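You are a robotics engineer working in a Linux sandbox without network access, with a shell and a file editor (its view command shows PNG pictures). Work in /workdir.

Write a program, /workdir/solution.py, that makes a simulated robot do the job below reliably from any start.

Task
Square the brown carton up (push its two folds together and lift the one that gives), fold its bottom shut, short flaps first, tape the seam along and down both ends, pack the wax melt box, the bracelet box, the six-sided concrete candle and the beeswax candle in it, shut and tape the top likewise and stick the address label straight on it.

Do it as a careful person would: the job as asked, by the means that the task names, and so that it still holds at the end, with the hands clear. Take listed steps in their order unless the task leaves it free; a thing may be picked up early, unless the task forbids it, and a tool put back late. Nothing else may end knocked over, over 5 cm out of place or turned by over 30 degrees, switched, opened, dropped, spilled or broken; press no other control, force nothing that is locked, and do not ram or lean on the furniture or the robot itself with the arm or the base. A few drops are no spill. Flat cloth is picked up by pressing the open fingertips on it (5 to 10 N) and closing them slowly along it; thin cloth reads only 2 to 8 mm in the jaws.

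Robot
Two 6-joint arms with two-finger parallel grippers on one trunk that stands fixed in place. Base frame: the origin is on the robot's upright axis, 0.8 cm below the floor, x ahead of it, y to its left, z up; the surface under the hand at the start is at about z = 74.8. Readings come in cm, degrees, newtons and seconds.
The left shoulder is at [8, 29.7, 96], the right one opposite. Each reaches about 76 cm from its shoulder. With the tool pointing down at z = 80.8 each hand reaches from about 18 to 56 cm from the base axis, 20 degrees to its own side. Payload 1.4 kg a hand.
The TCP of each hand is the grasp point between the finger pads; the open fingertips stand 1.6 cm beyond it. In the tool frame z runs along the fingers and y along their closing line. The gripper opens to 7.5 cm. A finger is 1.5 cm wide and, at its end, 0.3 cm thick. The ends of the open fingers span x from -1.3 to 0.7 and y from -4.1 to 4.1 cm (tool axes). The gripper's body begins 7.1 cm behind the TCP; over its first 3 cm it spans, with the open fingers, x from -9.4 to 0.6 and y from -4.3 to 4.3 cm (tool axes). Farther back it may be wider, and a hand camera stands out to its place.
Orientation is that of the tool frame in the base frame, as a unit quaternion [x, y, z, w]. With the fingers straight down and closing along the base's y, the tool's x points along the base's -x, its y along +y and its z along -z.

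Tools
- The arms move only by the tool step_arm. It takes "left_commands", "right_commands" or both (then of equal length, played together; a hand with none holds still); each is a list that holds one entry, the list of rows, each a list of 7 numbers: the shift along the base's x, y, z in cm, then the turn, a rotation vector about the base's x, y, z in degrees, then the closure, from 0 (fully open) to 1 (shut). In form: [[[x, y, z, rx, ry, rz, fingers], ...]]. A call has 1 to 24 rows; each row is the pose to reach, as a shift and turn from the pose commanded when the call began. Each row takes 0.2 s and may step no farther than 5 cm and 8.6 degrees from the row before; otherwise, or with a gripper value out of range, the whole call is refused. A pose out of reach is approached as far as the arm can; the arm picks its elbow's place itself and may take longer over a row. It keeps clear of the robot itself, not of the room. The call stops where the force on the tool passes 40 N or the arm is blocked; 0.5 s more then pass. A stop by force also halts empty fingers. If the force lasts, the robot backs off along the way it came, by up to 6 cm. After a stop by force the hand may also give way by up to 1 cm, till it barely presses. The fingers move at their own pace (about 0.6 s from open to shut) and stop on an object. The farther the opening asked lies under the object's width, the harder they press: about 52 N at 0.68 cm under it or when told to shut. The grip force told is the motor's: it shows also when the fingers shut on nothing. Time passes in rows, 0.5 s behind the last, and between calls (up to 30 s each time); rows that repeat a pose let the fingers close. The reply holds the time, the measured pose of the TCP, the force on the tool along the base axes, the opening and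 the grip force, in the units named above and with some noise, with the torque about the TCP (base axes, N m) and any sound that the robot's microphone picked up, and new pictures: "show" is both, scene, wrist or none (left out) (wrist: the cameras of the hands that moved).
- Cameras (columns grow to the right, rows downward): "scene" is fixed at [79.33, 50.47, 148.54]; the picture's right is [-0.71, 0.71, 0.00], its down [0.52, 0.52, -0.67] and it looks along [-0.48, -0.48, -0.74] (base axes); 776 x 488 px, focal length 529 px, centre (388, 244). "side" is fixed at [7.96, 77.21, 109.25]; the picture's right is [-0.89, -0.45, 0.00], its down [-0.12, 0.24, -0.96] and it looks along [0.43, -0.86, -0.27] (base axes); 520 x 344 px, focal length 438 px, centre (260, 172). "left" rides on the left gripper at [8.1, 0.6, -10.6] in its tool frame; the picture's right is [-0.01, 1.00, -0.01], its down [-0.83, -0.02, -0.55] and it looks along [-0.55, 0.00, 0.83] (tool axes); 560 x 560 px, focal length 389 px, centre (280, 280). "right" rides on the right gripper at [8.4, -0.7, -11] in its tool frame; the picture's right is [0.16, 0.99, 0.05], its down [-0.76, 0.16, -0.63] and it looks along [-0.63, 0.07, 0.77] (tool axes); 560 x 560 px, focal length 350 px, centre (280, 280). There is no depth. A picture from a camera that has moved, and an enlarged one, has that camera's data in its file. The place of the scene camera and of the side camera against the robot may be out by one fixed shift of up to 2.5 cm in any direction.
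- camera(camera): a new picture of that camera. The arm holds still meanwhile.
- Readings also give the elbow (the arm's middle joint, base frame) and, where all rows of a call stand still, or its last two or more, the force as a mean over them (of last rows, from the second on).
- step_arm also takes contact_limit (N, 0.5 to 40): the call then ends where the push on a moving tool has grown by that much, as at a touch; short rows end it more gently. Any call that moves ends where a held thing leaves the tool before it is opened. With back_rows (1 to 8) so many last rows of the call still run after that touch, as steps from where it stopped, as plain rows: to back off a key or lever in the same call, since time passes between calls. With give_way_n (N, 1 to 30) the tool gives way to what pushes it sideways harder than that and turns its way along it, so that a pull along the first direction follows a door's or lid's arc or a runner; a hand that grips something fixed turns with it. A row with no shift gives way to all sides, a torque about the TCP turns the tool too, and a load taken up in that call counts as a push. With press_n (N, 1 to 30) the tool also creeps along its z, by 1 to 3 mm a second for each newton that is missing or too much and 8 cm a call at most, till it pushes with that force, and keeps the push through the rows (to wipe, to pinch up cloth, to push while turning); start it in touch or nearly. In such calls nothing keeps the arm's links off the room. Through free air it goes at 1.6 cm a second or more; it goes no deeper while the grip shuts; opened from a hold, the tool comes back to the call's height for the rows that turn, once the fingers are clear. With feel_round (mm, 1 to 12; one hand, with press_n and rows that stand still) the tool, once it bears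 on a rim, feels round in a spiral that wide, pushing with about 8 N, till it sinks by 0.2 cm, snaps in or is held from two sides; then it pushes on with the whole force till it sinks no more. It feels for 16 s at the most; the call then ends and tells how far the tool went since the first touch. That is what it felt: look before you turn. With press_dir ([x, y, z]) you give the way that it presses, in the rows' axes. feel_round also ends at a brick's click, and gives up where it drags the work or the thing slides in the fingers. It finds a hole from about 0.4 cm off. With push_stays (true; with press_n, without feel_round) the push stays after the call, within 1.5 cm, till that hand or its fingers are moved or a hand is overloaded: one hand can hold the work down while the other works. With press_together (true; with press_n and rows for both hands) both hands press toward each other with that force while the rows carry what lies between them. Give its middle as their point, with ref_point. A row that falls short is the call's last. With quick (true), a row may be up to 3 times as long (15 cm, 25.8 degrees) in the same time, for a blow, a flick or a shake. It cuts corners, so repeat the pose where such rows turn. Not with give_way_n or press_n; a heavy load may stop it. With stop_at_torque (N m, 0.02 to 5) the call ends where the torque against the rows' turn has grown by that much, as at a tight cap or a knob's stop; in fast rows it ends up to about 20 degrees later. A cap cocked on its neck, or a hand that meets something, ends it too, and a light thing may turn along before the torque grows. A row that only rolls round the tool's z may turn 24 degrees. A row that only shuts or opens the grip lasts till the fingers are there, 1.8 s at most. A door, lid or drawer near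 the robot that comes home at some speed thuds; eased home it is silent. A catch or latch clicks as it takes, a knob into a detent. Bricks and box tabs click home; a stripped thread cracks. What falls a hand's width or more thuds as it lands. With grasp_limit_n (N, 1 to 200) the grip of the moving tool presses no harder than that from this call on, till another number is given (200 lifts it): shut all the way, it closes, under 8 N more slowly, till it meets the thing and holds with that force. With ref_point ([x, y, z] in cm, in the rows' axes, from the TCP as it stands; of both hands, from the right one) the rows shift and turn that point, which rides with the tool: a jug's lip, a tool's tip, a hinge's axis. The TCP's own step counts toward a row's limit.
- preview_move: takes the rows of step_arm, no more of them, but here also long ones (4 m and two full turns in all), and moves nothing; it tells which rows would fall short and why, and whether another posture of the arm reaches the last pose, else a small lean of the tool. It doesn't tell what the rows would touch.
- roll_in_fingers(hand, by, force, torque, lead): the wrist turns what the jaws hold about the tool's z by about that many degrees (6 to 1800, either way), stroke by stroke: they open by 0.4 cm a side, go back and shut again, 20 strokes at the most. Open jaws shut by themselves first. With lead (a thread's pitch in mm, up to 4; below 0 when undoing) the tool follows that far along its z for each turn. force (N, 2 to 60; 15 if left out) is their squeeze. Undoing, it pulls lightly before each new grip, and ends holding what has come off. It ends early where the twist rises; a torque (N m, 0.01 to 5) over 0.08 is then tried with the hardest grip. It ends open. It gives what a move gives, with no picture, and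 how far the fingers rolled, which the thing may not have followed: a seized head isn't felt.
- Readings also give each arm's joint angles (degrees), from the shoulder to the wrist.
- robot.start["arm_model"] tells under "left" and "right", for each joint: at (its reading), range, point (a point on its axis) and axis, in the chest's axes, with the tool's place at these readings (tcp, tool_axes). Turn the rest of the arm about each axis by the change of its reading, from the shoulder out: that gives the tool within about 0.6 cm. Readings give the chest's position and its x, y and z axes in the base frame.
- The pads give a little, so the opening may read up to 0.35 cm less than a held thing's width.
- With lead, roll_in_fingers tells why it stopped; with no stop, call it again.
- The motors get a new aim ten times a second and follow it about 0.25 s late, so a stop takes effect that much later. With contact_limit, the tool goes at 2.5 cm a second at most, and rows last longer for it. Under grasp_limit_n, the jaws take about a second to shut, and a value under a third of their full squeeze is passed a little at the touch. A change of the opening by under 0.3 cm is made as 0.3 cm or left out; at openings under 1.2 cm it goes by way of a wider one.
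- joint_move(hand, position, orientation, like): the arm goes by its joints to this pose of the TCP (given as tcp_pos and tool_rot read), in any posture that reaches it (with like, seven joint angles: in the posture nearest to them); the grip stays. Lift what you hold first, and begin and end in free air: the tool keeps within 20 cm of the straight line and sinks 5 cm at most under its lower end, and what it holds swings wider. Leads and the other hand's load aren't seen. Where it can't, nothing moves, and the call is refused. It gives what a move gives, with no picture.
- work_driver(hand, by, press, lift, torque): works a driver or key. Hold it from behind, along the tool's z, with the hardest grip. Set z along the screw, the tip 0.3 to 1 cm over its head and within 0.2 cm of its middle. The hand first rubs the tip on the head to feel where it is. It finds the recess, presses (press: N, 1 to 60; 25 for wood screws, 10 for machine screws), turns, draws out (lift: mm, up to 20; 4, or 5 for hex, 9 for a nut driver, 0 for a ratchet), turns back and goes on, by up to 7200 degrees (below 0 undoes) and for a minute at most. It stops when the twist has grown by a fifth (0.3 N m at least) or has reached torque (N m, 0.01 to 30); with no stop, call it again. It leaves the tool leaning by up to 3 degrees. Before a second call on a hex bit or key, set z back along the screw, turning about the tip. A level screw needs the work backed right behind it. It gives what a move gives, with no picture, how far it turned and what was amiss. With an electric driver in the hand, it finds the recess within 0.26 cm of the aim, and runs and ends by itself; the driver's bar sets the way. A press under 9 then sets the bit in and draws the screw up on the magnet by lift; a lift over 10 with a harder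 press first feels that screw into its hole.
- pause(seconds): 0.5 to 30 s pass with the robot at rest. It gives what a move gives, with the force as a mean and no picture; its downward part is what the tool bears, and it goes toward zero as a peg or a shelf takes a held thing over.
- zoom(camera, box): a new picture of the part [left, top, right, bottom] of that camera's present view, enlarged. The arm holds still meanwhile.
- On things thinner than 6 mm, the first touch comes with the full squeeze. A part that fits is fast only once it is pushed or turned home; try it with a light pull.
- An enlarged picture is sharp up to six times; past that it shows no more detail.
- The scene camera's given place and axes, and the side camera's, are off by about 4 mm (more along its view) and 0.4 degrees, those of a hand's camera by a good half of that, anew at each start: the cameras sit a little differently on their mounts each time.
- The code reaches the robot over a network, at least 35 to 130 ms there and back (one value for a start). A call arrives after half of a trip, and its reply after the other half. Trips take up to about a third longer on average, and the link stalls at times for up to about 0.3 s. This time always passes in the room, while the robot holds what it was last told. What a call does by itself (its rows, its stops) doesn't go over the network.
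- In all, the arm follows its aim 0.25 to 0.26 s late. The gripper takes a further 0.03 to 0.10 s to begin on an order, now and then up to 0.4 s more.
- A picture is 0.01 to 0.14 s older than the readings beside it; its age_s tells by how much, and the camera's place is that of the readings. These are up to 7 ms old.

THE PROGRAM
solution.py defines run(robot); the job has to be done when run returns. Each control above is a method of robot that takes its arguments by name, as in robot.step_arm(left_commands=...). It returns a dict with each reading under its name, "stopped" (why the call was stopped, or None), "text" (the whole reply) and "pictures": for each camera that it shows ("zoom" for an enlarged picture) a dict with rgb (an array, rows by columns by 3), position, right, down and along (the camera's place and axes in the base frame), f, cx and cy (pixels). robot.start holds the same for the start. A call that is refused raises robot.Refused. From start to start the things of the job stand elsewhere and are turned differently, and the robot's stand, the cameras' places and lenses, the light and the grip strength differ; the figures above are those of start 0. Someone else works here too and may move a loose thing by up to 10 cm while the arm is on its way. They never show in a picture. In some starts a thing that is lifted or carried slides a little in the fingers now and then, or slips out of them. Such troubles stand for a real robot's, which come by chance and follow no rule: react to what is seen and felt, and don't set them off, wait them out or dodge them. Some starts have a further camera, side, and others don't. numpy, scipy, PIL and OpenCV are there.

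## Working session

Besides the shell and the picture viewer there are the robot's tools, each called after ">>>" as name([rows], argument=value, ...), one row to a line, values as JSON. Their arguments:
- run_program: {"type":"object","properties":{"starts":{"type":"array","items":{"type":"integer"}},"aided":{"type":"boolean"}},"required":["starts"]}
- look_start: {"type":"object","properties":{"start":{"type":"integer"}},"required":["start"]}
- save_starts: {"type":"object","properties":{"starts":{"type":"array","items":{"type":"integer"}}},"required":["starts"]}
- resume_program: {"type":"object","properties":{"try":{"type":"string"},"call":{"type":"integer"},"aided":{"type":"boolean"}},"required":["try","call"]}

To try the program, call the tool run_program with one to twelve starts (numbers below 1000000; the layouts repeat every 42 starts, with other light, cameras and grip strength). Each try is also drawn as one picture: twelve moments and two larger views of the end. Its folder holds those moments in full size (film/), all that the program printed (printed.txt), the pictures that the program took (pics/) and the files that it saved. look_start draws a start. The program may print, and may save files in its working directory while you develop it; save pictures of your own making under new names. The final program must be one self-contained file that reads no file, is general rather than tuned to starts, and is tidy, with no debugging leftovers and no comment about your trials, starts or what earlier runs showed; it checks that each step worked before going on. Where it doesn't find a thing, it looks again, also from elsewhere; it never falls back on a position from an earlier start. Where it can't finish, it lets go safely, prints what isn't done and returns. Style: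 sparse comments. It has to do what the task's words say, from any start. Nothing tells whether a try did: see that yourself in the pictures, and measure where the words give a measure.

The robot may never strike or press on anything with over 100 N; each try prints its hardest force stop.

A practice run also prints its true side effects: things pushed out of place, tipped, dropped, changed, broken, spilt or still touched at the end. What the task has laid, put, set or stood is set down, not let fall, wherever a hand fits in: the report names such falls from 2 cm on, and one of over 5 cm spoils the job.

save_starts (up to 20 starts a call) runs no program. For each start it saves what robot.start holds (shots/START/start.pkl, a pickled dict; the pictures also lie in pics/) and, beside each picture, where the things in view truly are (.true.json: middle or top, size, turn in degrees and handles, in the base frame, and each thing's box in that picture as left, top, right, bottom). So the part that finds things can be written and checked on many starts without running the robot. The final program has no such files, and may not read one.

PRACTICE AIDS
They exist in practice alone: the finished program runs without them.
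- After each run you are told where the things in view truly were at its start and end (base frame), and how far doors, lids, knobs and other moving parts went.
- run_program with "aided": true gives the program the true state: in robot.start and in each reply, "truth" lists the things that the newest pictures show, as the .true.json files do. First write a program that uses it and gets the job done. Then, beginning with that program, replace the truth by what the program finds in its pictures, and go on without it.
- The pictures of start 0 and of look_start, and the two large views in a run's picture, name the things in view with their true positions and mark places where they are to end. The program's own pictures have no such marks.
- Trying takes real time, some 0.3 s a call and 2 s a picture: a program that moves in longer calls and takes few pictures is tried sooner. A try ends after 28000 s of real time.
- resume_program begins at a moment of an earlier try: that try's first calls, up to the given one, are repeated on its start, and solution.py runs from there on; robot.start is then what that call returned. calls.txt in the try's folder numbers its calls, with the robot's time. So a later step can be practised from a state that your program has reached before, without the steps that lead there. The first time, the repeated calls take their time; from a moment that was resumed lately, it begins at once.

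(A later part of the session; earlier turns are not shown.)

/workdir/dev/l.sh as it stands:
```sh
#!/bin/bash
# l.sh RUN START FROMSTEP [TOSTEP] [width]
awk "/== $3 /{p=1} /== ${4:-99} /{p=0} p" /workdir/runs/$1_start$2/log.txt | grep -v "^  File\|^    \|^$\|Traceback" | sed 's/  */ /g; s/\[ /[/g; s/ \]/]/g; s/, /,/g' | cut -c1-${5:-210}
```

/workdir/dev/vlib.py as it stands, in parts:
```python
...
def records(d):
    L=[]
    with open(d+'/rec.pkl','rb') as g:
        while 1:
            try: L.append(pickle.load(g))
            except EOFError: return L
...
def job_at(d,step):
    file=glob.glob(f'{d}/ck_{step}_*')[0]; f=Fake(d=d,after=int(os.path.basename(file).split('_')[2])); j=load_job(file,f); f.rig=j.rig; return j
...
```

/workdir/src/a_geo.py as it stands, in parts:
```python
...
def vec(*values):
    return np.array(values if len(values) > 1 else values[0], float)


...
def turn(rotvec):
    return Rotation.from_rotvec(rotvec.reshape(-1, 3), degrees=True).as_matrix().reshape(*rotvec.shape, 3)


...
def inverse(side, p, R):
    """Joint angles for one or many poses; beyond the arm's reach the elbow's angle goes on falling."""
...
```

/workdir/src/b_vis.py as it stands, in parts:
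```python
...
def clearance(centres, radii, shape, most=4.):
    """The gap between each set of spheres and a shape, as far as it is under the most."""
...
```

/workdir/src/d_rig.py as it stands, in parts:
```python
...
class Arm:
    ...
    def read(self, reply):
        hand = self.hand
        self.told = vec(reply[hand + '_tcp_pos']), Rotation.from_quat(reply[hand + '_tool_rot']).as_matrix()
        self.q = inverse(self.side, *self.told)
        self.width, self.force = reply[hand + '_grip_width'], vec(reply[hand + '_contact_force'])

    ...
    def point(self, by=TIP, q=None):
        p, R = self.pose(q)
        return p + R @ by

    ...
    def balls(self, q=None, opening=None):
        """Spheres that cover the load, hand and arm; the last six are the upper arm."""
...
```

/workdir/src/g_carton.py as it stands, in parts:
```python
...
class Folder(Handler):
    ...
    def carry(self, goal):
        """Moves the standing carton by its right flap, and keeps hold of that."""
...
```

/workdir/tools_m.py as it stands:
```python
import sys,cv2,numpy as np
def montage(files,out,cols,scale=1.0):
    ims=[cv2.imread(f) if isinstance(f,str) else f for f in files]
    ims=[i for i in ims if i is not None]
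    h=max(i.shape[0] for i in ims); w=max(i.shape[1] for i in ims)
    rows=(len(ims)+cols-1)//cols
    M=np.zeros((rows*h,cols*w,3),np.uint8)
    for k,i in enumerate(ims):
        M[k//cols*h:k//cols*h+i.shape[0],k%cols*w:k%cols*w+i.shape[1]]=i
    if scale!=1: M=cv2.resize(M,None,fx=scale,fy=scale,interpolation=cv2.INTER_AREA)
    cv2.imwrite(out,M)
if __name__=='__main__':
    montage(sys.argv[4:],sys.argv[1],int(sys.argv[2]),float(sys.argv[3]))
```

>>> run_program(starts=[2,4,6,9], aided=true)

```text
start 2: the program ran to its end; ended at 409 s after 195 calls; force stops 0; side effects: none; picture: runs/062_start2/film.png
truly, at the start (base frame, cm): brown carton middle [47.5, 6.8, 74.3], turned -91.0 degrees; wax melt box middle [50.8, 45.7, 75.5], turned -172.0 degrees; brown carton inside top [42.8, 7.0, 82.0], turned -91.0 degrees; bracelet box middle [61.2, 30.7, 75.7], turned -45.0 degrees; six-sided concrete candle middle [49.0, 27.1, 76.3], turned 179.0 degrees; beeswax candle middle [38.6, 22.5, 78.0], turned 14.0 degrees; address label middle [51.1, -45.8, 81.6], turned -73.0 degrees; brown carton back bottom flap middle [38.0, -7.9, 75.2], turned to 0.0 degrees (shut 90.0, open 0.0); brown carton right bottom flap middle [38.3, -10.9, 74.6], turned to -0.0 degrees (shut 90.0, open 0.0); brown carton front bottom flap middle [38.4, 7.1, 74.3], turned to 0.0 degrees (shut 90.0, open 0.0); brown carton left bottom flap middle [38.8, 10.1, 75.0], turned to 0.0 degrees (shut 90.0, open 0.0); brown carton back wall middle [47.1, -8.1, 75.2], turned to 178.0 degrees (shut 90.0, open 0.0); brown carton right wall middle [47.0, -11.2, 74.6], turned to 2.0 degrees (shut 90.0, open 0.0); brown carton left wall middle [47.6, 9.8, 75.0], turned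 to 2.0 degrees (shut 90.0, open 0.0); brown carton back top flap middle [56.3, -8.4, 75.2], turned to 0.0 degrees (shut 90.0, open 0.0); brown carton right top flap middle [55.8, -11.4, 74.6], turned to -0.0 degrees (shut 90.0, open 0.0)
truly, at the end (base frame, cm): brown carton middle [50.5, -4.9, 87.0], turned -167.0 degrees; wax melt box middle [50.8, 45.7, 75.5], turned -172.0 degrees; brown carton inside top [52.3, -12.4, 91.7], turned -167.0 degrees; bracelet box middle [61.2, 30.7, 75.7], turned -45.0 degrees; six-sided concrete candle middle [40.1, 25.5, 76.3], turned -179.0 degrees; beeswax candle middle [40.2, 35.9, 78.0], turned 45.0 degrees; address label middle [51.1, -45.8, 81.6], turned -73.0 degrees; brown carton front top flap middle [50.5, -4.9, 77.9], turned to 0.0 degrees (shut 90.0, open 0.0); brown carton right wall middle [41.7, -14.9, 87.0], turned to 89.0 degrees (shut 90.0, open 0.0); brown carton right bottom flap middle [45.4, -14.1, 91.1], turned to 102.2 degrees (shut 90.0, open 0.0); brown carton front bottom flap middle [50.7, -5.7, 96.1], turned to 11.4 degrees (shut 90.0, open 0.0); brown carton right top flap middle [41.8, -14.8, 78.3], turned to 1.2 degrees (shut 90.0, open 0.0); brown carton back bottom flap middle [53.1, -17.0, 94.7], turned to 51.6 degrees (shut 90.0, open 0.0); brown carton left bottom flap middle [58.8, -10.8, 91.9], turned to 91.2 degrees (shut 90.0, open 0.0); brown carton back wall middle [53.8, -19.9, 87.0], turned to 91.0 degrees (shut 90.0, open 0.0); brown carton left wall middle [62.5, -10.0, 87.0], turned to 89.0 degrees (shut 90.0, open 0.0)
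truly, parts that move: brown carton back bottom flap turns from 90 (shut) to 0 (open) degrees: 0 at the start, -12.4 to 90.5 on the way, 51.6 at the end; brown carton right bottom flap turns from 90 (shut) to 0 (open) degrees: -0 at the start, -0 to 167.5 on the way, 102.2 at the end; brown carton front bottom flap turns from 90 (shut) to 0 (open) degrees: 0 at the start, -1.5 to 19.1 on the way, 11.4 at the end; brown carton left bottom flap turns from 90 (shut) to 0 (open) degrees: 0 at the start, 0 to 149.5 on the way, 91.2 at the end; brown carton back wall turns from 90 (shut) to 0 (open) degrees: 178 at the start, 48.6 to 178 on the way, 91 at the end; brown carton right wall turns from 90 (shut) to 0 (open) degrees: 2 at the start, 2 to 131.4 on the way, 89 at the end; brown carton left wall turns from 90 (shut) to 0 (open) degrees: 2 at the start, 2 to 131.4 on the way, 89 at the end; brown carton back top flap turns from 90 (shut) to 0 (open) degrees: 0 at the start, 0 to 17.6 on the way, 17.6 at the end
FAILED 5 fold_long_flaps Failed('the long flaps are not shut')
cpu 40 s, 384 MB

start 4: the program ran to its end; ended at 520 s after 254 calls; force stops 0; side effects: parcel carton front bottom is still touched; parcel tape gun is still touched; picture: runs/062_start4/film.png
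truly, at the start (base frame, cm): brown carton middle [32.8, -1.2, 73.5], turned -21.0 degrees; wax melt box middle [56.1, 17.3, 74.7], turned -142.0 degrees; brown carton inside top [31.2, -5.6, 81.2], turned -21.0 degrees; bracelet box middle [40.9, 39.7, 74.9], turned 81.0 degrees; six-sided concrete candle middle [35.9, 27.2, 75.6], turned 175.0 degrees; beeswax candle middle [43.7, 21.1, 77.4], turned -52.0 degrees; address label middle [58.9, -39.5, 80.9], turned -96.0 degrees; brown carton left bottom flap middle [26.9, -8.2, 74.2], turned to 0.0 degrees (shut 90.0, open 0.0); brown carton front bottom flap middle [29.6, -9.7, 73.5], turned to 0.0 degrees (shut 90.0, open 0.0); brown carton left wall middle [30.0, -0.1, 74.2], turned to 2.0 degrees (shut 90.0, open 0.0); brown carton left top flap middle [33.2, 8.1, 74.2], turned to 0.0 degrees (shut 90.0, open 0.0); brown carton back bottom flap middle [43.6, -15.0, 74.4], turned to 0.0 degrees (shut 90.0, open 0.0); brown carton front top flap middle [36.1, 7.4, 73.5], turned to 0.0 degrees (shut 90.0, open 0.0); brown carton back wall middle [46.8, -6.5, 74.4], turned to 178.0 degrees (shut 90.0, open 0.0); brown carton right bottom flap middle [46.5, -15.7, 73.8], turned to -0.0 degrees (shut 90.0, open 0.0); red tape gun middle [39.9, -28.6, 76.2], turned -52.0 degrees
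truly, at the end (base frame, cm): brown carton middle [45.7, 3.9, 86.2], turned -147.0 degrees; wax melt box middle [55.9, 37.8, 74.7], turned -90.0 degrees; brown carton inside top [49.9, -2.5, 90.9], turned -147.0 degrees; bracelet box middle [40.9, 39.7, 74.9], turned 81.0 degrees; six-sided concrete candle middle [35.9, 27.6, 75.6], turned 174.0 degrees; beeswax candle middle [34.1, 49.6, 77.4], turned -7.0 degrees; address label middle [58.9, -39.5, 80.9], turned -96.0 degrees; brown carton front bottom flap middle [47.7, 0.7, 91.5], turned to 90.3 degrees (shut 90.0, open 0.0); red tape gun middle [31.5, -14.6, 103.1], turned 35.0 degrees; brown carton right bottom flap middle [44.0, -6.4, 91.0], turned to 93.1 degrees (shut 90.0, open 0.0); brown carton left bottom flap middle [55.4, 1.2, 91.1], turned to 91.1 degrees (shut 90.0, open 0.0); brown carton back bottom flap middle [51.7, -6.0, 91.5], turned to 90.4 degrees (shut 90.0, open 0.0); brown carton right wall middle [40.8, -8.5, 86.2], turned to 88.7 degrees (shut 90.0, open 0.0); brown carton left wall middle [58.7, 3.2, 86.2], turned to 88.7 degrees (shut 90.0, open 0.0); brown carton back wall middle [53.8, -9.2, 86.2], turned to 91.3 degrees (shut 90.0, open 0.0); brown carton front top flap middle [45.6, 4.0, 77.1], turned to -1.1 degrees (shut 90.0, open 0.0)
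truly, parts that move: brown carton left bottom flap turns from 90 (shut) to 0 (open) degrees: 0 at the start, 0 to 148.5 on the way, 91.1 at the end; brown carton front bottom flap turns from 90 (shut) to 0 (open) degrees: 0 at the start, 0 to 90.3 on the way, 90.3 at the end; brown carton left wall turns from 90 (shut) to 0 (open) degrees: 2 at the start, 2 to 132.3 on the way, 88.7 at the end; brown carton left top flap turns from 90 (shut) to 0 (open) degrees: 0 at the start, 0 to 1.3 on the way, 1.3 at the end; brown carton back bottom flap turns from 90 (shut) to 0 (open) degrees: 0 at the start, -13.2 to 90.5 on the way, 90.4 at the end; brown carton front top flap turns from 90 (shut) to 0 (open) degrees: 0 at the start, -1.1 to 2.5 on the way, -1.1 at the end; brown carton back wall turns from 90 (shut) to 0 (open) degrees: 178 at the start, 47.7 to 178 on the way, 91.3 at the end; brown carton right bottom flap turns from 90 (shut) to 0 (open) degrees: -0 at the start, -0.1 to 154.2 on the way, 93.1 at the end
FAILED 6 tape Failed('right hand out of reach, approached as far as the arm can: row 3 (row 3: joint 4 at its end (1 is at the shoulder); short by 0.6 cm and 0.0 degrees)')
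cpu 37 s, 348 MB

start 6: the program ran to its end; ended at 383 s after 177 calls; force stops 0; side effects: parcel carton back bottom is still touched; parcel carton front bottom is still touched; picture: runs/062_start6/film.png
truly, at the start (base frame, cm): brown carton middle [53.4, 17.7, 74.9], turned -100.0 degrees; wax melt box middle [59.7, 49.2, 76.1], turned -142.0 degrees; brown carton inside top [48.7, 18.5, 82.5], turned -100.0 degrees; bracelet box middle [45.2, 54.6, 76.3], turned -43.0 degrees; six-sided concrete candle middle [54.9, 34.6, 76.7], turned -73.0 degrees; beeswax candle middle [36.1, 41.5, 78.2], turned -71.0 degrees; address label middle [63.5, -34.0, 82.2], turned -105.0 degrees; brown carton back bottom flap middle [41.9, 4.5, 75.8], turned to 0.0 degrees (shut 90.0, open 0.0); brown carton back wall middle [50.9, 3.0, 75.8], turned to 178.0 degrees (shut 90.0, open 0.0); brown carton front bottom flap middle [44.4, 19.3, 74.9], turned to 0.0 degrees (shut 90.0, open 0.0); brown carton left bottom flap middle [45.3, 22.2, 75.5], turned to 0.0 degrees (shut 90.0, open 0.0); red tape gun middle [55.9, -17.5, 77.6], turned 45.0 degrees; brown carton back top flap middle [59.9, 1.4, 75.8], turned to 0.0 degrees (shut 90.0, open 0.0); brown carton left wall middle [53.9, 20.7, 75.5], turned to 2.0 degrees (shut 90.0, open 0.0)
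truly, at the end (base frame, cm): brown carton middle [44.5, 3.0, 87.6], turned -148.0 degrees; wax melt box middle [59.7, 49.2, 76.1], turned -142.0 degrees; brown carton inside top [48.5, -3.6, 92.3], turned -148.0 degrees; bracelet box middle [45.2, 54.6, 76.3], turned -43.0 degrees; six-sided concrete candle middle [50.2, 39.6, 76.7], turned -60.0 degrees; beeswax candle middle [36.1, 41.5, 78.2], turned -71.0 degrees; address label middle [63.5, -34.0, 82.2], turned -105.0 degrees; brown carton back bottom flap middle [50.0, -7.2, 93.3], turned to 84.6 degrees (shut 90.0, open 0.0); brown carton right bottom flap middle [42.4, -7.5, 92.3], turned to 93.0 degrees (shut 90.0, open 0.0); brown carton front bottom flap middle [46.4, -0.3, 93.4], turned to 83.4 degrees (shut 90.0, open 0.0); brown carton left bottom flap middle [54.0, 0.0, 92.5], turned to 90.3 degrees (shut 90.0, open 0.0); brown carton back wall middle [52.0, -10.4, 87.6], turned to 92.3 degrees (shut 90.0, open 0.0); brown carton right wall middle [39.1, -9.3, 87.6], turned to 87.7 degrees (shut 90.0, open 0.0); brown carton left wall middle [57.3, 1.8, 87.6], turned to 87.7 degrees (shut 90.0, open 0.0); red tape gun middle [43.9, -22.2, 79.6], turned -49.0 degrees; brown carton back top flap middle [51.8, -10.1, 78.5], turned to 5.1 degrees (shut 90.0, open 0.0)
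truly, parts that move: brown carton back bottom flap turns from 90 (shut) to 0 (open) degrees: 0 at the start, -13.5 to 90.4 on the way, 84.6 at the end; brown carton back wall turns from 90 (shut) to 0 (open) degrees: 178 at the start, 45.3 to 178 on the way, 92.3 at the end; brown carton front bottom flap turns from 90 (shut) to 0 (open) degrees: 0 at the start, 0 to 90.3 on the way, 83.4 at the end; brown carton left bottom flap turns from 90 (shut) to 0 (open) degrees: 0 at the start, 0 to 149.5 on the way, 90.3 at the end; brown carton back top flap turns from 90 (shut) to 0 (open) degrees: 0 at the start, -0.1 to 5.2 on the way, 5.1 at the end; brown carton left wall turns from 90 (shut) to 0 (open) degrees: 2 at the start, 2 to 134.7 on the way, 87.7 at the end; brown carton left top flap turns from 90 (shut) to 0 (open) degrees: 0 at the start, 0 to 2.1 on the way, 1.2 at the end; brown carton front top flap turns from 90 (shut) to 0 (open) degrees: 0 at the start, 0 to 2.3 on the way, 0.5 at the end
FAILED 6 tape Failed('stopped in row 9 (right hand): the held thing left the tool; the commanded pose is now the measured one')
cpu 32 s, 346 MB

start 9: the program ran to its end; ended at 493 s after 230 calls; force stops 0; side effects: parcel carton front bottom is still touched; parcel tape gun is still touched; picture: runs/062_start9/film.png
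truly, at the start (base frame, cm): brown carton middle [43.0, 7.0, 74.9], turned -70.0 degrees; wax melt box middle [62.6, 1.8, 76.1], turned -70.0 degrees; brown carton inside top [38.5, 5.4, 82.6], turned -70.0 degrees; bracelet box middle [53.8, 33.3, 76.3], turned 1.0 degrees; six-sided concrete candle middle [37.2, 28.0, 76.9], turned -33.0 degrees; beeswax candle middle [49.3, 48.1, 78.5], turned -72.0 degrees; address label middle [59.9, -46.1, 82.2], turned -49.0 degrees; brown carton back bottom flap middle [39.5, -10.2, 75.8], turned to 0.0 degrees (shut 90.0, open 0.0); brown carton front bottom flap middle [34.4, 3.9, 74.9], turned to 0.0 degrees (shut 90.0, open 0.0); brown carton left bottom flap middle [33.7, 6.8, 75.5], turned to 0.0 degrees (shut 90.0, open 0.0); brown carton right bottom flap middle [40.9, -12.9, 75.1], turned to -0.0 degrees (shut 90.0, open 0.0); brown carton back wall middle [48.1, -7.1, 75.8], turned to 178.0 degrees (shut 90.0, open 0.0); brown carton left wall middle [41.9, 9.8, 75.5], turned to 2.0 degrees (shut 90.0, open 0.0); red tape gun middle [50.5, -25.9, 77.6], turned 37.0 degrees; brown carton back top flap middle [56.7, -4.0, 75.8], turned to 0.0 degrees (shut 90.0, open 0.0); brown carton front top flap middle [51.6, 10.1, 74.9], turned to 0.0 degrees (shut 90.0, open 0.0)
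truly, at the end (base frame, cm): brown carton middle [45.5, 2.8, 87.6], turned -146.0 degrees; wax melt box middle [57.9, 30.5, 76.1], turned -75.0 degrees; brown carton inside top [49.8, -3.6, 92.2], turned -146.0 degrees; bracelet box middle [38.0, 43.9, 76.3], turned -45.0 degrees; six-sided concrete candle middle [37.2, 28.0, 76.9], turned -33.0 degrees; beeswax candle middle [49.3, 48.1, 78.5], turned -72.0 degrees; address label middle [59.9, -46.1, 82.2], turned -49.0 degrees; brown carton front bottom flap middle [47.6, -0.4, 92.8], turned to 90.5 degrees (shut 90.0, open 0.0); red tape gun middle [31.8, -15.7, 103.9], turned 30.0 degrees; brown carton right bottom flap middle [44.0, -7.6, 92.1], turned to 94.4 degrees (shut 90.0, open 0.0); brown carton left bottom flap middle [55.3, 0.1, 92.2], turned to 93.1 degrees (shut 90.0, open 0.0); brown carton back bottom flap middle [51.6, -7.1, 92.8], turned to 90.5 degrees (shut 90.0, open 0.0); brown carton right wall middle [40.7, -9.6, 87.5], turned to 88.7 degrees (shut 90.0, open 0.0); brown carton left wall middle [58.5, 2.2, 87.5], turned to 88.7 degrees (shut 90.0, open 0.0); brown carton back wall middle [53.7, -10.2, 87.4], turned to 91.3 degrees (shut 90.0, open 0.0); brown carton front top flap middle [45.5, 2.8, 78.5], turned to 0.5 degrees (shut 90.0, open 0.0)
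truly, parts that move: brown carton back bottom flap turns from 90 (shut) to 0 (open) degrees: 0 at the start, -13.3 to 90.6 on the way, 90.5 at the end; brown carton front bottom flap turns from 90 (shut) to 0 (open) degrees: 0 at the start, 0 to 90.5 on the way, 90.5 at the end; brown carton left bottom flap turns from 90 (shut) to 0 (open) degrees: 0 at the start, 0 to 150.2 on the way, 93.1 at the end; brown carton right bottom flap turns from 90 (shut) to 0 (open) degrees: -0 at the start, -0 to 154.6 on the way, 94.4 at the end; brown carton back wall turns from 90 (shut) to 0 (open) degrees: 178 at the start, 45 to 178 on the way, 91.3 at the end; brown carton left wall turns from 90 (shut) to 0 (open) degrees: 2 at the start, 2 to 135 on the way, 88.7 at the end; brown carton back top flap turns from 90 (shut) to 0 (open) degrees: 0 at the start, 0 to 17.7 on the way, 17.4 at the end; brown carton front top flap turns from 90 (shut) to 0 (open) degrees: 0 at the start, 0 to 5.4 on the way, 0.5 at the end
FAILED 6 tape Failed('right hand out of reach, approached as far as the arm can: row 3 (row 3: joint 4 at its end (1 is at the shoulder); short by 0.9 cm and 0.0 degrees)')
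cpu 38 s, 347 MB
```

```bash
cd /workdir; dev/l.sh 062 9 5 | grep -v "look:\|see \|pick:\|stand_by"
```

```text
170 349s == 5 fold_long_flaps
170 349s site [48. -4. 74.64 30.] flaw 0.0 cost 0.2 [34. 14. 30.] [55. 43. 11. 26. 28. 20. 12. 9. 21. 20. 14.]
172 355s carry:1502 R[47.1 -2.3 102.5] F[-10 -3 -5] w4.98 m14 C[32.5,0.9,87.6] y-94 t90 w89/91 B91,93,0,1 T-,-0,-,0 
173 356s carry:1503 R[47.3 0.5 96.5] F[5 1 2] w4.98 m33 C[32.5,0.9,87.6] y-94 t90 w89/91 B91,93,0,1 T1,-,-,0 
174 360s take:1044 R[47.5 0.6 96.6] F[5 2 2] w0.28 m33 C[32.4,0.9,87.6] y-94 t90 w89/91 B91,93,0,2 T1,-,-,0 
175 364s carry:1506 R[52.5 -9.7 96.5] F[7 5 4] w0.28 m32 C[43.5,3.4,87.6] y-148 t90 w89/91 B90,93,0,1 T1,-,-,0 
176 365s let_flap_go:1512 R[52.4 -9.9 96.3] F[2 1 -1] w3.98 m55 C[43.5,3.4,87.6] y-148 t90 w89/91 B90,93,0,1 T-,-0,-,0 
177 367s let_flap_go:1513 R[50.5 -11.1 102.4] F[0 0 -4] w3.98 m44 C[43.5,3.4,87.6] y-148 t90 w89/91 B90,93,0,1 T-,-0,-,0 
180 370s watch 0.58 [47. -3.4 74.6 32. 88.5 0.4 93.9 0.9 91.8 0.] ERR[-0.4 -0.2 -0.2] 0 C[43.5,3.4,87.6] y-148 t90 w89/91 B90,93,0,1 T-,-0,-,0
181 376s fold_long_flaps:1523 R[51.5 -13.7 91.2] F[0 0 1] w0.00 m7 C[43.5,3.4,87.6] y-148 t90 w89/91 B90,93,0,1 T-,-,-,0 
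182 378s fold_long_flaps:1524 R[49.8 -11.1 91.] F[9 -3 -1] w0.00 m10 C[43.5,3.6,87.6] y-148 t90 w89/91 B90,93,0,1 T-,-0,-,0 
183 382s fold_long_flaps:1525 L[39.7 5.3 98.5] F[0 0 3] w0.00 m23 C[43.5,3.6,87.6] y-148 t90 w89/91 B90,93,0,1 T-,-0,-,0 
185 390s fold_long_flaps:1526 L[48.1 -2.3 97.6] F[-3 14 18] w0.00 m19 R[51.2 -13.7 88.4] F[14 -18 -4] w0.00 m9 C[50.6,2.0,92.9] y-166 t120 w87/93 B90,93,12,17 T-,-,1,9 
186 394s fold_long_flaps:1528 L[39.5 1.6 91.2] F[-4 4 1] w6.78 m10 R[51.5 -13.7 91.3] F[-9 3 -1] w0.00 m7 C[44.6,3.2,87.6] y-144 t90 w-/92 B90,93,2,6 T-,0,1,2 
187 396s fold_long_flaps:1532 R[49. -15.3 98.5] F[-1 -1 -2] w0.00 m9 C[44.6,3.2,87.6] y-144 t90 w88/92 B90,93,2,6 T-,0,1,- 
189 403s fold_long_flaps:1533 R[44.6 -8.3 93.3] F[-5 2 9] w0.00 m27 C[44.3,4.3,87.6] y-147 t90 w-/91 B90,93,2,90 T-,0,1,4 
190 406s fold_long_flaps:1534 L[44.9 -3.1 99.4] F[-8 8 1] w0.00 m12 C[45.7,2.2,88.0] y-147 t93 w89/91 B92,93,30,90 T-,0,-,18 
191 411s fold_long_flaps:1535 L[46.9 -6. 92.5] F[0 -1 16] w0.00 m29 gap2.0 C[45.4,2.8,87.6] y-148 t91 w89/91 B93,96,90,91 T-,0,1,- 
192 414s fold_long_flaps:1536 R[47.3 -12.3 102.8] F[-9 1 -4] w0.00 m17 C[45.4,2.8,87.6] y-148 t91 w89/91 B93,96,90,91 T-,0,1,- 
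195 417s watch 0.53 [49.3 -4.4 74.6 32.4 88.7 90.2 96.4 90.6 110.4 0.] ERR[-0.1 -0.6 -0.2] 0 C[45.4,2.8,87.6] y-148 t91 w89/91 B93,96,90,91 T-,0,1,-
196 419s == 6 tape
202 429s take:1044 R[51.5 -31.3 75.8] F[-1 0 3] w2.18 m28 C[45.4,2.8,87.6] y-148 t91 w89/91 B93,96,90,91 T-,-,1,- 
204 436s tape:1732 R[50.4 -1.7 113.] F[-3 -2 -6] w2.18 m-14 C[45.4,2.8,87.6] y-148 t91 w89/91 B93,96,90,91 T-,-,1,- 
205 436s inhand tape gun 0.52 [0.2 0. -0. -0. 0.4 0.1] ERR[0.4 -0.1 1.1] -31
206 438s tape:1735 L[49.3 -6.9 91.9] F[-2 -1 18] w0.00 m35 C[45.6,2.6,87.6] y-148 t91 w89/91 B93,96,88,91 T-,-,-,17 
207 439s roll:1721 R[50.2 -1.8 111.1] F[15 1 1] w2.18 m9 C[45.6,2.6,87.6] y-148 t91 w89/91 B93,96,88,91 T-,-,-,17 
207 439s roller [14.2 -0.3 2.7] 43 true [13.5 -0.2 1.9] 43 -1 89 f [1.6 0.6 0.] [0.5 11.4 -16.] [-1.3 -2.1 -0.8]
208 441s roll:1721 R[50.2 0.3 107.8] F[12 2 -1] w2.18 m31 C[45.6,2.6,87.6] y-148 t91 w89/91 B93,96,88,91 T-,-,-,17 
208 441s roller [14.2 0.2 -1.4] 46 true [13.5 0.2 -2.1] 47 -7 90 f [1.3 0.2 -1.] [0.5 11.4 -16.] [-1.3 -2.1 -0.8]
209 442s roll:1721 R[52.5 1.4 108.4] F[1 0 -2] w2.18 m-1 C[45.6,2.6,87.6] y-148 t91 w89/91 B93,96,88,91 T-,-,-,17 
209 442s roller [14.2 -0. -2.2] 54 true [13.1 0. -3.1] 55 -9 90 f [0.4 1. -2.7] [0.5 11.4 -16.] [-1.3 -2.1 -0.8]
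210 445s roll:1721 R[51.4 0.7 107.6] F[16 7 1] w2.18 m15 C[45.6,2.6,87.6] y-148 t91 w89/91 B93,96,88,91 T-,-,-,17 
210 445s roller [12.5 0. -3.2] 56 true [12.3 0.2 -3.6] 55 -9 90 f [-8. -0.3 0.4] [0.6 11.2 -16.1] [-1.3 -2.1 -0.8]
211 447s roll:1721 R[51.1 0.5 109.4] F[-3 2 -10] w2.18 m7 C[45.6,2.6,87.6] y-148 t91 w89/91 B93,96,88,91 T-,-,-,17 rip
211 447s roller [12.2 0. -1.4] 55 true [11.8 0.2 -1.8] 55 -9 90 f [-6.9 0.4 -0.3] [0.5 11.3 -16.] [-1.3 -2.1 -0.8]
212 448s roll:1721 R[49.8 -0.5 110.6] F[13 4 3] w2.18 m12 gap2.6 C[45.6,2.6,87.6] y-148 t91 w89/91 B93,96,88,91 T-,-,-,17 rip
212 448s roller [11.6 0.3 0.3] 52 true [11.5 0.4 -0.1] 51 -5 90 f [-4.7 0.8 -1.5] [0.5 11.3 -16.] [-1.3 -2.1 -0.8]
213 450s roll:1721 R[49.1 -2. 110.2] F[16 4 1] w2.18 m13 gap2.0 C[45.6,2.6,87.6] y-148 t91 w89/91 B93,96,88,91 T-,-,-,17 
213 450s roller [11.4 -0.3 0.6] 49 true [11.1 -0.1 0.1] 48 -3 89 f [-4.7 0.5 0.1] [0.6 11.3 -16.1] [-1.3 -2.1 -0.8]
214 452s roll:1721 R[48.3 -3.2 109.1] F[13 4 2] w2.18 m17 gap1.7 C[45.6,2.6,87.6] y-148 t91 w89/91 B93,96,88,91 T-,-,-,17 
214 452s roller [11.4 -1.1 0.4] 45 true [11.2 -0.6 -0.] 44 -2 88 f [-5.6 -1. -1.2] [0.6 11.4 -16.1] [-1.3 -2.1 -0.8]
215 455s roll:1721 R[44.7 -6. 109.4] F[8 -1 5] w2.18 m19 gap0.7 C[45.5,2.6,87.6] y-148 t91 w89/91 B93,96,88,91 T-,-,-,17 
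215 455s roller [7.1 -1.8 0.8] 43 true [7.1 -1.8 0.8] 42 -4 86 f [-4.2 0.9 -4.6] [0.6 11.1 -16.2] [-1.3 -2.1 -0.8]
216 459s tape:1739 L[45.6 -0.2 92.9] F[-1 -1 15] w0.00 m35 C[45.0,3.4,87.6] y-148 t90 w89/91 B93,96,90,91 T-,-,5,- 
217 463s roll:1721 R[35. -11.2 108.9] F[5 0 5] w2.18 m19 gap2.8 C[45.0,3.5,87.6] y-148 t90 w89/91 B93,96,90,91 T-,-,5,- snap,rip,rip
217 463s roller [-3.2 0.1 0.8] 41 true [-3.1 -1.1 0.9] 39 1 90 f [-4.4 -1.9 -3.9] [-0.8 7.7 -7.6] [-0.9 5.5 0.2]
218 467s roll:1721 R[27.1 -16.4 105.3] F[4 -1 3] w2.18 m9 C[45.0,3.5,87.6] y-148 t90 w89/91 B93,96,90,91 T-,-,5,- rip,rip
218 467s roller [-9.4 -0.1 0.7] 27 true [-9.4 -1.5 0.8] 25 0 89 f [-4.8 -1.7 -4.] [-0.8 7.7 -7.6] [-0.9 5.5 0.2]
219 472s tape:1741 L[45.6 0.8 92.1] F[0 0 26] w0.00 m22 C[45.0,3.4,87.6] y-148 t90 w89/91 B93,96,90,91 T-,-,5,- 
220 474s roll:1721 R[25.6 -17.3 105.1] F[0 0 2] w2.18 m3 C[45.2,3.1,87.6] y-148 t91 w89/91 B93,96,90,91 T-,-,2,- rip
220 474s roller [-10.9 -0.1 0.8] 26 true [-11. -1. 0.7] 24 0 89 f [-0.6 0.4 -3.8] [0.1 1.7 -12.4] [-0.3 6. -0.6]
221 475s roll:1721 R[24. -18.2 104.5] F[0 3 -4] w2.18 m-4 C[45.3,3.0,87.6] y-148 t91 w89/91 B93,96,90,90 T-,-,2,- 
221 475s roller [-12.7 -0. 0.2] 26 true [-12.9 -0.6 -0.2] 25 1 88 f [-4. -1.5 3.6] [0.1 1.8 -12.3] [-0.3 5.9 -0.6]
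222 477s roll:1721 R[24.1 -18.2 103.4] F[1 -1 -2] w2.18 m1 C[45.3,3.0,87.6] y-148 t91 w89/91 B93,96,90,90 T-,-,2,- 
222 477s roller [-12.6 -0. -0.8] 25 true [-12.9 -1. -1.3] 25 0 88 f [2.9 2.3 -0.6] [0.2 1.7 -12.4] [-0.3 5.9 -0.6]
223 478s roll:1721 R[24.6 -18.1 103.1] F[-6 -2 -2] w2.18 m6 C[45.3,3.0,87.6] y-148 t91 w89/91 B93,95,90,90 T-,-,2,- rip
223 478s roller [-11.9 -0.3 -0.8] 24 true [-12.4 -1.1 -1.7] 25 0 88 f [8.5 2.5 -1.9] [0.2 1.7 -12.4] [-0.3 5.9 -0.6]
224 480s roll:1721 R[24.6 -18. 101.4] F[-3 -4 -3] w2.18 m8 C[45.3,2.9,87.6] y-148 t91 w89/91 B93,95,90,90 T-,-,2,- rip
224 480s roller [-11.8 -0.4 -2.5] 24 true [-12.3 -1. -3.3] 25 0 88 f [8.2 1.9 -1.3] [0.2 1.7 -12.4] [-0.3 5.9 -0.6]
225 483s roll:1721 R[24.7 -18.1 98.4] F[-9 2 -4] w2.18 m9 C[45.3,2.9,87.6] y-148 t91 w89/91 B93,95,90,90 T-,-,1,- rip
225 483s roller [-11.9 -0.5 -5.6] 25 true [-12.4 -1.1 -6.5] 26 0 88 f [7.4 1.8 -1.5] [0.1 1.9 -12.3] [-0.3 5.9 -0.6]
226 486s roll:1721 R[27.7 -16.1 102.5] F[-10 0 -6] w2.18 m15 C[45.4,2.9,87.6] y-147 t91 w89/91 B93,95,90,90 T-,-,1,- 
226 486s roller [-11.5 -0.5 -5.1] 39 true [-12.4 -1. -6.] 40 -2 88 f [7.3 0.9 -1.6] [0. 2. -12.2] [-0.2 5.8 -0.6]
227 488s roll:1721 R[30.1 -14.7 104.5] F[-11 -3 -8] w2.18 m19 C[45.5,2.8,87.6] y-146 t91 w89/91 B93,95,90,90 T-,-,1,- snap
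227 488s roller [-11.2 -0.7 -5.] 48 true [-12.5 -0.8 -5.9] 50 -4 88 f [6.7 1.6 -2.8] [-0. 2.1 -12.2] [-0.2 5.7 -0.5]
228 490s roll:1721 R[31.8 -13.6 105.8] F[-11 -2 -6] w2.18 m14 C[45.5,2.8,87.6] y-146 t91 w89/91 B93,95,90,90 T-,-,0,- 
228 490s roller [-11.5 -0.7 -5.] 56 true [-12.8 -0.7 -5.7] 57 -4 88 f [6.6 2.3 -4.6] [-0. 2.1 -12.2] [-0.2 5.7 -0.5]
229 492s roll:1721 R[28.7 -15.5 105.3] F[5 -1 -2] w2.18 m4 C[45.5,2.8,87.6] y-146 t91 w89/91 B93,94,90,90 T-,-,0,- 
229 492s roller [-14.9 -0.5 -5.4] 55 true [-15.9 -0.4 -6.2] 56 -4 88 f [0.6 1.2 -0.5] [-0. 2.1 -12.3] [-0.2 5.7 -0.5]
230 493s roll:1721 !!STOP right hand out of reach,approached as far as the arm can: row 3 (row 3: joint 4 at its end (1 is at the shoulder); short by 0.9 cm and 0.0 degrees) R[26.8 -16.5 107.3] F[1 2 -7] w2.18 
<run_path>.Failed: right hand out of reach,approached as far as the arm can: row 3 (row 3: joint 4 at its end (1 is at the shoulder); short by 0.9 cm and 0.0 degrees)
```

```bash
cd /workdir && for s in 2 4 6; do dev/l.sh 062 $s 5 6 | grep "flaps:152[5-8]\|flaps:153[3-6]"; echo; done; dev/l.sh 062 6 6 | tail -4; dev/l.sh 062 2 4 5 | grep "watch\|1488\|1490"; grep -n "def fold_long" -A32 dev/p2.py
```

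```text
183 374s fold_long_flaps:1525 L[38.9 5.2 97.6] F[5 -2 2] w0.00 m19 C[42.4,3.1,87.0] y-148 t90 w87/93 B97,102,-1,-1 T-,-0,-,0 
185 382s fold_long_flaps:1526 L[46.7 -3.2 97.] F[-12 18 21] w0.00 m16 R[51.8 -14.1 87.5] F[8 -17 -8] w0.00 m9 C[47.9,0.7,92.0] y-159 t117 w87/93 B97,102,15,20 T-,-,1,10 
186 386s fold_long_flaps:1528 L[38.9 1.6 90.3] F[-4 3 1] w6.70 m8 R[51. -13.6 90.4] F[-8 3 0] w0.00 m4 C[41.6,2.1,87.0] y-139 t90 w88/92 B91,102,2,8 T-,-,1,2 
189 395s fold_long_flaps:1533 R[44.1 -8.6 92.3] F[-6 2 8] w0.00 m24 C[43.4,3.3,87.0] y-148 t90 w-/89 B91,102,2,90 T-,0,0,8 
190 398s fold_long_flaps:1534 L[44.6 -3.1 98.9] F[-7 9 0] w0.00 m9 C[47.6,1.0,87.4] y-159 t93 w91/89 B92,102,19,90 T-,0,-,18 
191 403s fold_long_flaps:1535 L[43.4 -3.9 85.2] F[-3 1 1] w0.00 m27 C[50.6,-5.2,87.0] y-167 t90 w89/91 B91,106,11,75 T-,1,-2,- 
192 406s fold_long_flaps:1536 R[46.8 -12.4 101.9] F[-9 1 -3] w0.00 m15 C[50.5,-4.9,87.0] y-167 t90 w89/91 B91,102,11,52 T-,1,0,- 

206 406s fold_long_flaps:1525 L[41.1 5.4 97.3] F[1 1 3] w0.00 m24 C[45.1,3.6,86.2] y-148 t90 w87/93 B89,93,0,0 T-,-0,-,1 
208 414s fold_long_flaps:1526 L[46.8 -3.1 92.1] F[0 0 8] w0.00 m20 R[51.8 -11.2 89.7] F[4 -1 0] w0.00 m9 C[46.2,3.3,86.2] y-150 t90 w87/93 B90,93,90,0 T-,-,2,0 
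209 418s fold_long_flaps:1528 L[41.1 1.9 90.1] F[-5 4 2] w6.72 m12 R[53.1 -13.3 90.3] F[-10 4 0] w0.00 m4 C[46.3,3.2,86.2] y-150 t90 w87/93 B90,93,50,0 T-,-,2,1 
212 427s fold_long_flaps:1533 R[46.1 -8.1 92.1] F[-5 1 8] w0.00 m25 C[45.5,4.1,86.2] y-147 t90 w-/91 B90,93,50,90 T-,-0,0,5 
213 430s fold_long_flaps:1534 L[46.6 -3.3 99.] F[-6 4 -1] w0.00 m13 C[45.5,4.1,86.2] y-147 t90 w89/91 B90,93,50,90 T-,-0,-,5 
214 435s fold_long_flaps:1535 L[48.4 -5.9 91.4] F[-1 0 16] w0.00 m32 gap1.9 C[45.5,4.2,86.2] y-147 t90 w89/91 B92,93,87,90 T-,-0,-,4 
215 438s fold_long_flaps:1536 R[49. -12.1 101.8] F[-11 1 -4] w0.00 m15 C[45.5,4.1,86.2] y-147 t90 w89/91 B92,93,87,90 T-,-0,-,4 

156 327s fold_long_flaps:1525 L[40.6 4.7 98.] F[6 -1 1] w0.00 m24 C[43.9,2.7,87.6] y-148 t90 w89/91 B90,93,1,0 T-,-0,-,0 
158 335s fold_long_flaps:1526 L[46. -3.8 93.1] F[1 0 9] w0.00 m21 R[50.9 -11.6 90.8] F[-5 2 -1] w0.00 m9 C[44.4,2.5,87.6] y-148 t90 w87/93 B90,93,90,0 T-,-,2,1 
159 339s fold_long_flaps:1528 L[40.4 1.2 90.9] F[-4 4 1] w6.75 m13 R[52.3 -14.1 91.1] F[-9 4 0] w0.00 m5 C[44.5,2.4,87.6] y-148 t90 w-/93 B90,93,50,0 T-,-0,2,1 
162 348s fold_long_flaps:1533 R[45.4 -8.7 93.] F[-5 1 9] w0.00 m26 C[44.4,3.0,87.6] y-148 t90 w-/92 B90,93,50,90 T-,-0,0,4 
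163 351s fold_long_flaps:1534 L[46. -4. 99.8] F[-5 4 0] w0.00 m14 C[44.4,3.0,87.6] y-148 t90 w88/92 B90,93,50,90 T-,-0,-,4 
164 357s fold_long_flaps:1535 L[47.7 -6.6 92.4] F[-2 1 17] w0.00 m33 gap1.7 C[44.4,3.0,87.6] y-148 t90 w88/92 B91,93,87,90 T-,-0,-,5 
165 360s fold_long_flaps:1536 R[48.2 -12.8 102.5] F[-10 1 -4] w0.00 m16 C[44.4,3.0,87.6] y-148 t90 w88/92 B91,93,87,90 T-,-0,-,5 

175 377s take:1044 R[40.7 -31.4 75.4] F[-5 -2 2] w2.18 m29 C[44.4,3.0,87.6] y-148 t90 w88/92 B91,93,87,90 T-,-,-,5 
176 379s pick:1075 R[40.8 -31.7 81.2] F[1 1 -7] w2.18 m29 C[44.4,2.9,87.6] y-148 t90 w88/92 B91,93,87,90 T-,-,-,5 
177 383s tape:1732 !!STOP stopped in row 9 (right hand): the held thing left the tool; the commanded pose is now the measured one R[44.5 -29.1 95.3] F[0 0 0] w0.00 m10 C[44.5,2.9,87.6] y-148 t90 w88/92 B90,93,8
<run_path>.Failed: stopped in row 9 (right hand): the held thing left the tool; the commanded pose is now the measured one
147 277s watch 0.59 [46.3 -4.8 73.8 70.6 86.5 0.5 0. 0.1 -0.5 0.] ERR[0.4 -0.1 -0.4] -0 C[38.9,-1.8,87.0] y-109 t90 w87/93 B-0,-0,0,0 T-,-0,1,-
151 292s fold_short_flaps:1488 L[46.8 3.6 88.] F[0 -4 3] w0.00 m11 R[41.4 -12. 87.8] F[-4 -1 1] w0.00 m30 C[38.8,-2.0,87.0] y-110 t90 w87/93 B146,150,-2,-1 T1,-0,-,- 
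153 304s fold_short_flaps:1490 L[47. 2.2 98.8] F[-10 4 -5] w0.00 m5 R[42.5 -10.8 98.4] F[0 1 -3] w0.00 m29 C[38.8,-2.0,87.0] y-110 t90 w87/93 B96,97,-2,-1 T1,-0,-,- 
158 308s watch 0.54 [46.3 -5. 73.8 69.7 87.4 -1. 45.6 -0.8 99.1 0.] ERR[0.4 0. -0.4] -0 C[38.8,-2.0,87.0] y-110 t90 w87/93 B96,97,-2,-1 T1,-,1,-
162 320s fold_short_flaps:1488 L[47.4 4.2 87.6] F[-1 -2 1] w0.00 m25 R[40.9 -12.5 87.5] F[-4 0 2] w0.00 m25 gap2.0 C[39.0,-1.0,87.1] y-112 t90 w87/93 B149,167,-1,- T1,-0,1,- 
164 336s fold_short_flaps:1490 L[47.2 2.2 98.8] F[-10 4 -5] w0.00 m2 R[42.3 -10.9 98.4] F[-1 0 -4] w0.00 m30 C[38.6,-1.7,87.0] y-112 t90 w87/93 B98,102,-1,-1 T1,-0,-,- 
169 339s watch 0.55 [46. -4.9 73.8 68.1 87.3 -0.8 105.1 -1. 101.1 0.] ERR[0.4 -0. -0.4] 0 C[38.6,-1.7,87.0] y-112 t90 w87/93 B98,102,-1,-1 T-,-0,1,-
52:def fold_long(b,rim,sl=1.5,sr=4.5,part=0):
53-    c,u,a=upright(b); RR=frame(-Z-.9*a-.75*u,-a); H=c+7.7*a+rim*Z
54-    L=lambda s,z,F=0,t=75,sl=sl,g=1:push('left',c+(s-7.6)*a+(rim+z)*Z+sl*u,tilted(a,t,-u),-F*Z,g)
55-    P=lambda s,z,F=0:push('right',c-(s-7.6)*a+u*sr+(rim+z)*Z,RR,-F*Z,1)
56-    if part<1:
57-        jm(b,'left',L(-5,9,0,60),L(-3.5,5,0,65))
58-        b.go(left=[L(0,5,0,70),L(3,4.5),L(7,3.5),L(7,.6,3),L(6.5,.6,8)],v=1,hold=8); box_state(b,'near')
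59-        b.go(left=[L(5,3),L(0,5,0,70),L(-3,3,0,65,g=.1),L(-3,-1,0,65,sr-1,.1),L(-.6,-1.3,0,65,sr-1,.1)],v=1.5,hold=1)
60-        b.go(right=(None,None,.3)); b.go(right=flap_pose(H+7*Z,u,90,.3,gam=45),hold=1); box_state(b,'out')
61-    c,u,a=upright(b)
62-    jm(b,'right',P(-3,10),P(-3,5.5))
63-    b.go(right=[P(0,5.5),P(8,4.8)],v=.9,hold=1); box_state(b,'45')
64-    b.go(right=[P(7.5,2.5,2),P(6,.6,7)],v=.7,hold=2); box_state(b,'far'); b.rep(); c,u,a=upright(b)
65-    b.go(right=P(4.7,.6,9),v=.7)
66-    b.go(left=[L(-3,0,0,62,sr-1,.1),L(-2,7,0,60),L(7,7.5,0,70)],v=2); box_state(b,'above'); c,u,a=upright(b)
67-    b.go(left=[L(9,4),L(9.6,.6,3),L(9.6,.6,12)],v=.8,hold=2); box_state(b,'press')
68-    b.go(right=[P(4.7,.6),P(4,4),P(0,10)],v=1.5,hold=2); box_state(b,'held'); b.rep(); both(b,'b',c+Z*rim,22)
```

View /workdir/runs/062_start6/film.png

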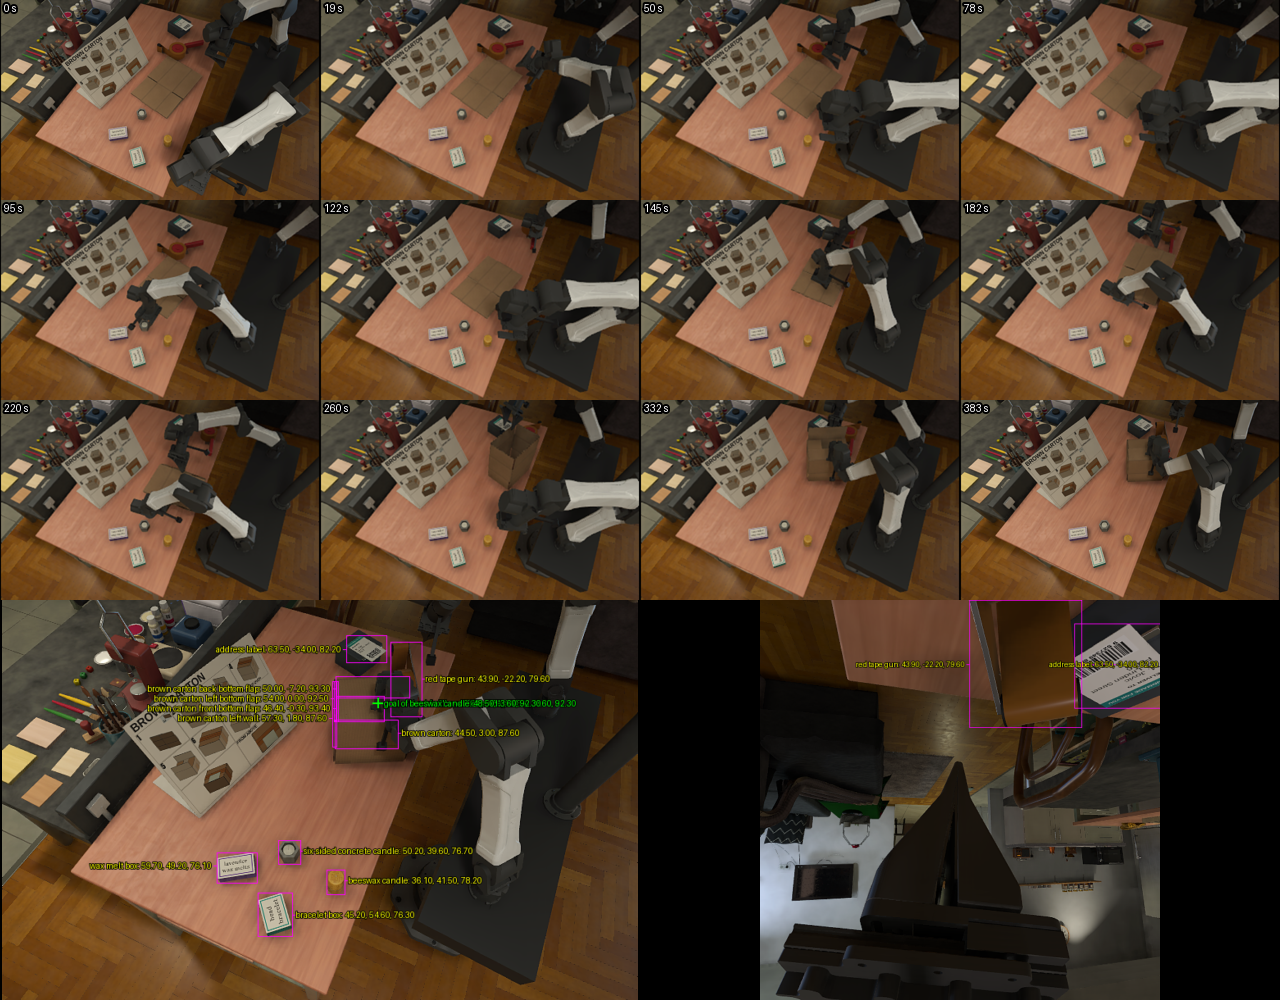

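```bash
cd /workdir && cat > /tmp/a.py <<'E'
exec(open('/workdir/dev/vlib.py').read())
d='/workdir/runs/062_start6'; R=records(d); j=job_at(d,6)
n,t,k,r=R[-1]; print(r['text'][-400:]); print(k.keys())
for n2,t2,k2,r2 in R[-4:]:
    print(n2,{a:b for a,b in k2.items() if 'comm' not in a},r2['right_grip_force'],[ (x['name'],x['centre'],x['yaw'],x['tilt']) for x in r2['truth'] if 'gun' in x['name'] or 'label' in x['name']])
for a in j.rig.arms: a.read(R[-2][3])
a=j.right; p0,R0=a.told
g=[x for x in R[-2][3]['truth'] if 'gun' in x['name']][0]
j.gun.x[:4]=[*g['centre'],g['yaw']]; a.carry(j.gun.shape,4); j.gun.held=a
for row in vec(k['right_commands'][0])[:12]:
    q=inverse(-1,p0+row[:3],turn(row[3:6])@R0); c,rad=a.balls(q)
    print(a.point(q=q).round(1), c[:len(a.load)].mean(0).round(1), [round(float(clearance(c[:-6],rad[:-6],s,20)),1) for s in (j.carton.shape,j.feeder.shape,j.fixed[:1],j.fixed[1:])])
E
python3 /tmp/a.py
```

```text
0
right_grip_force: 35.8
right_joint angles: [12.7, 12.8, 0.0, 95.2, 59.4, 126.8, 84.3]
right_elbow: [13.61, -28.31, 121.69]
right joints allow a turn about the tool's z of: [30.0, -210.0]
chest position: [-0.01, 0.01, 95.98]
chest axes: [[1.0, 0.0, 0.0001], [0.0, 1.0, 0.0], [-0.0001, 0.0, 1.0]]
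stopped in row 9 (right hand): the held thing left the tool; the commanded pose is now the measured one
dict_keys(['right_commands'])
174 {'contact_limit': 22} 0.1 [('address label', [63.5, -34.0, 82.2], -105.0, 0), ('red tape gun', [44.2, -35.8, 77.6], -75.0, 0)]
175 {'grasp_limit_n': 200} 51.1 [('address label', [63.5, -34.0, 82.2], -105.0, 0), ('red tape gun', [44.2, -35.8, 77.6], -75.0, 0)]
176 {} 50.9 [('address label', [63.5, -34.0, 82.2], -105.0, 0), ('red tape gun', [44.1, -35.5, 80.1], -74.0, 2)]
177 {} 35.8 [('address label', [63.5, -34.0, 82.2], -105.0, 0), ('red tape gun', [43.9, -22.2, 79.6], -49.0, 90)]
[ 41.2 -31.6  83.5] [ 45.6 -39.8  83.5] [3.1, 4.0, 5.0, 20.0]
[ 41.4 -31.6  85.9] [ 45.8 -39.7  85.8] [3.1, 4.0, 8.0, 20.0]
[ 41.4 -31.6  88.3] [ 45.8 -39.7  88.2] [3.1, 5.0, 10.0, 20.0]
[ 41.2 -31.6  90.7] [ 45.6 -39.8  90.7] [3.1, 6.0, 12.0, 20.0]
[ 40.8 -31.7  93.2] [ 45.2 -39.9  93.2] [4.1, 9.0, 15.0, 20.0]
[ 40.8 -31.7  93.2] [ 45.2 -39.9  93.2] [4.1, 9.0, 15.0, 20.0]
[ 42.2 -30.2  93.6] [ 46.8 -38.3  93.1] [4.0, 8.0, 14.0, 20.0]
[ 43.6 -28.7  94.1] [ 48.4 -36.6  93.1] [2.0, 8.0, 13.0, 20.0]
[ 45.  -27.2  94.7] [ 50.  -34.8  93.3] [1.0, 8.0, 12.0, 20.0]
[ 46.3 -25.6  95.5] [ 51.6 -33.   93.7] [2.0, 8.0, 12.0, 20.0]
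[ 47.6 -24.   96.5] [ 53.2 -31.   94.2] [4.0, 6.0, 12.0, 20.0]
[ 48.9 -22.4  97.5] [ 54.8 -29.1  95. ] [5.0, 5.0, 12.0, 20.0]
```

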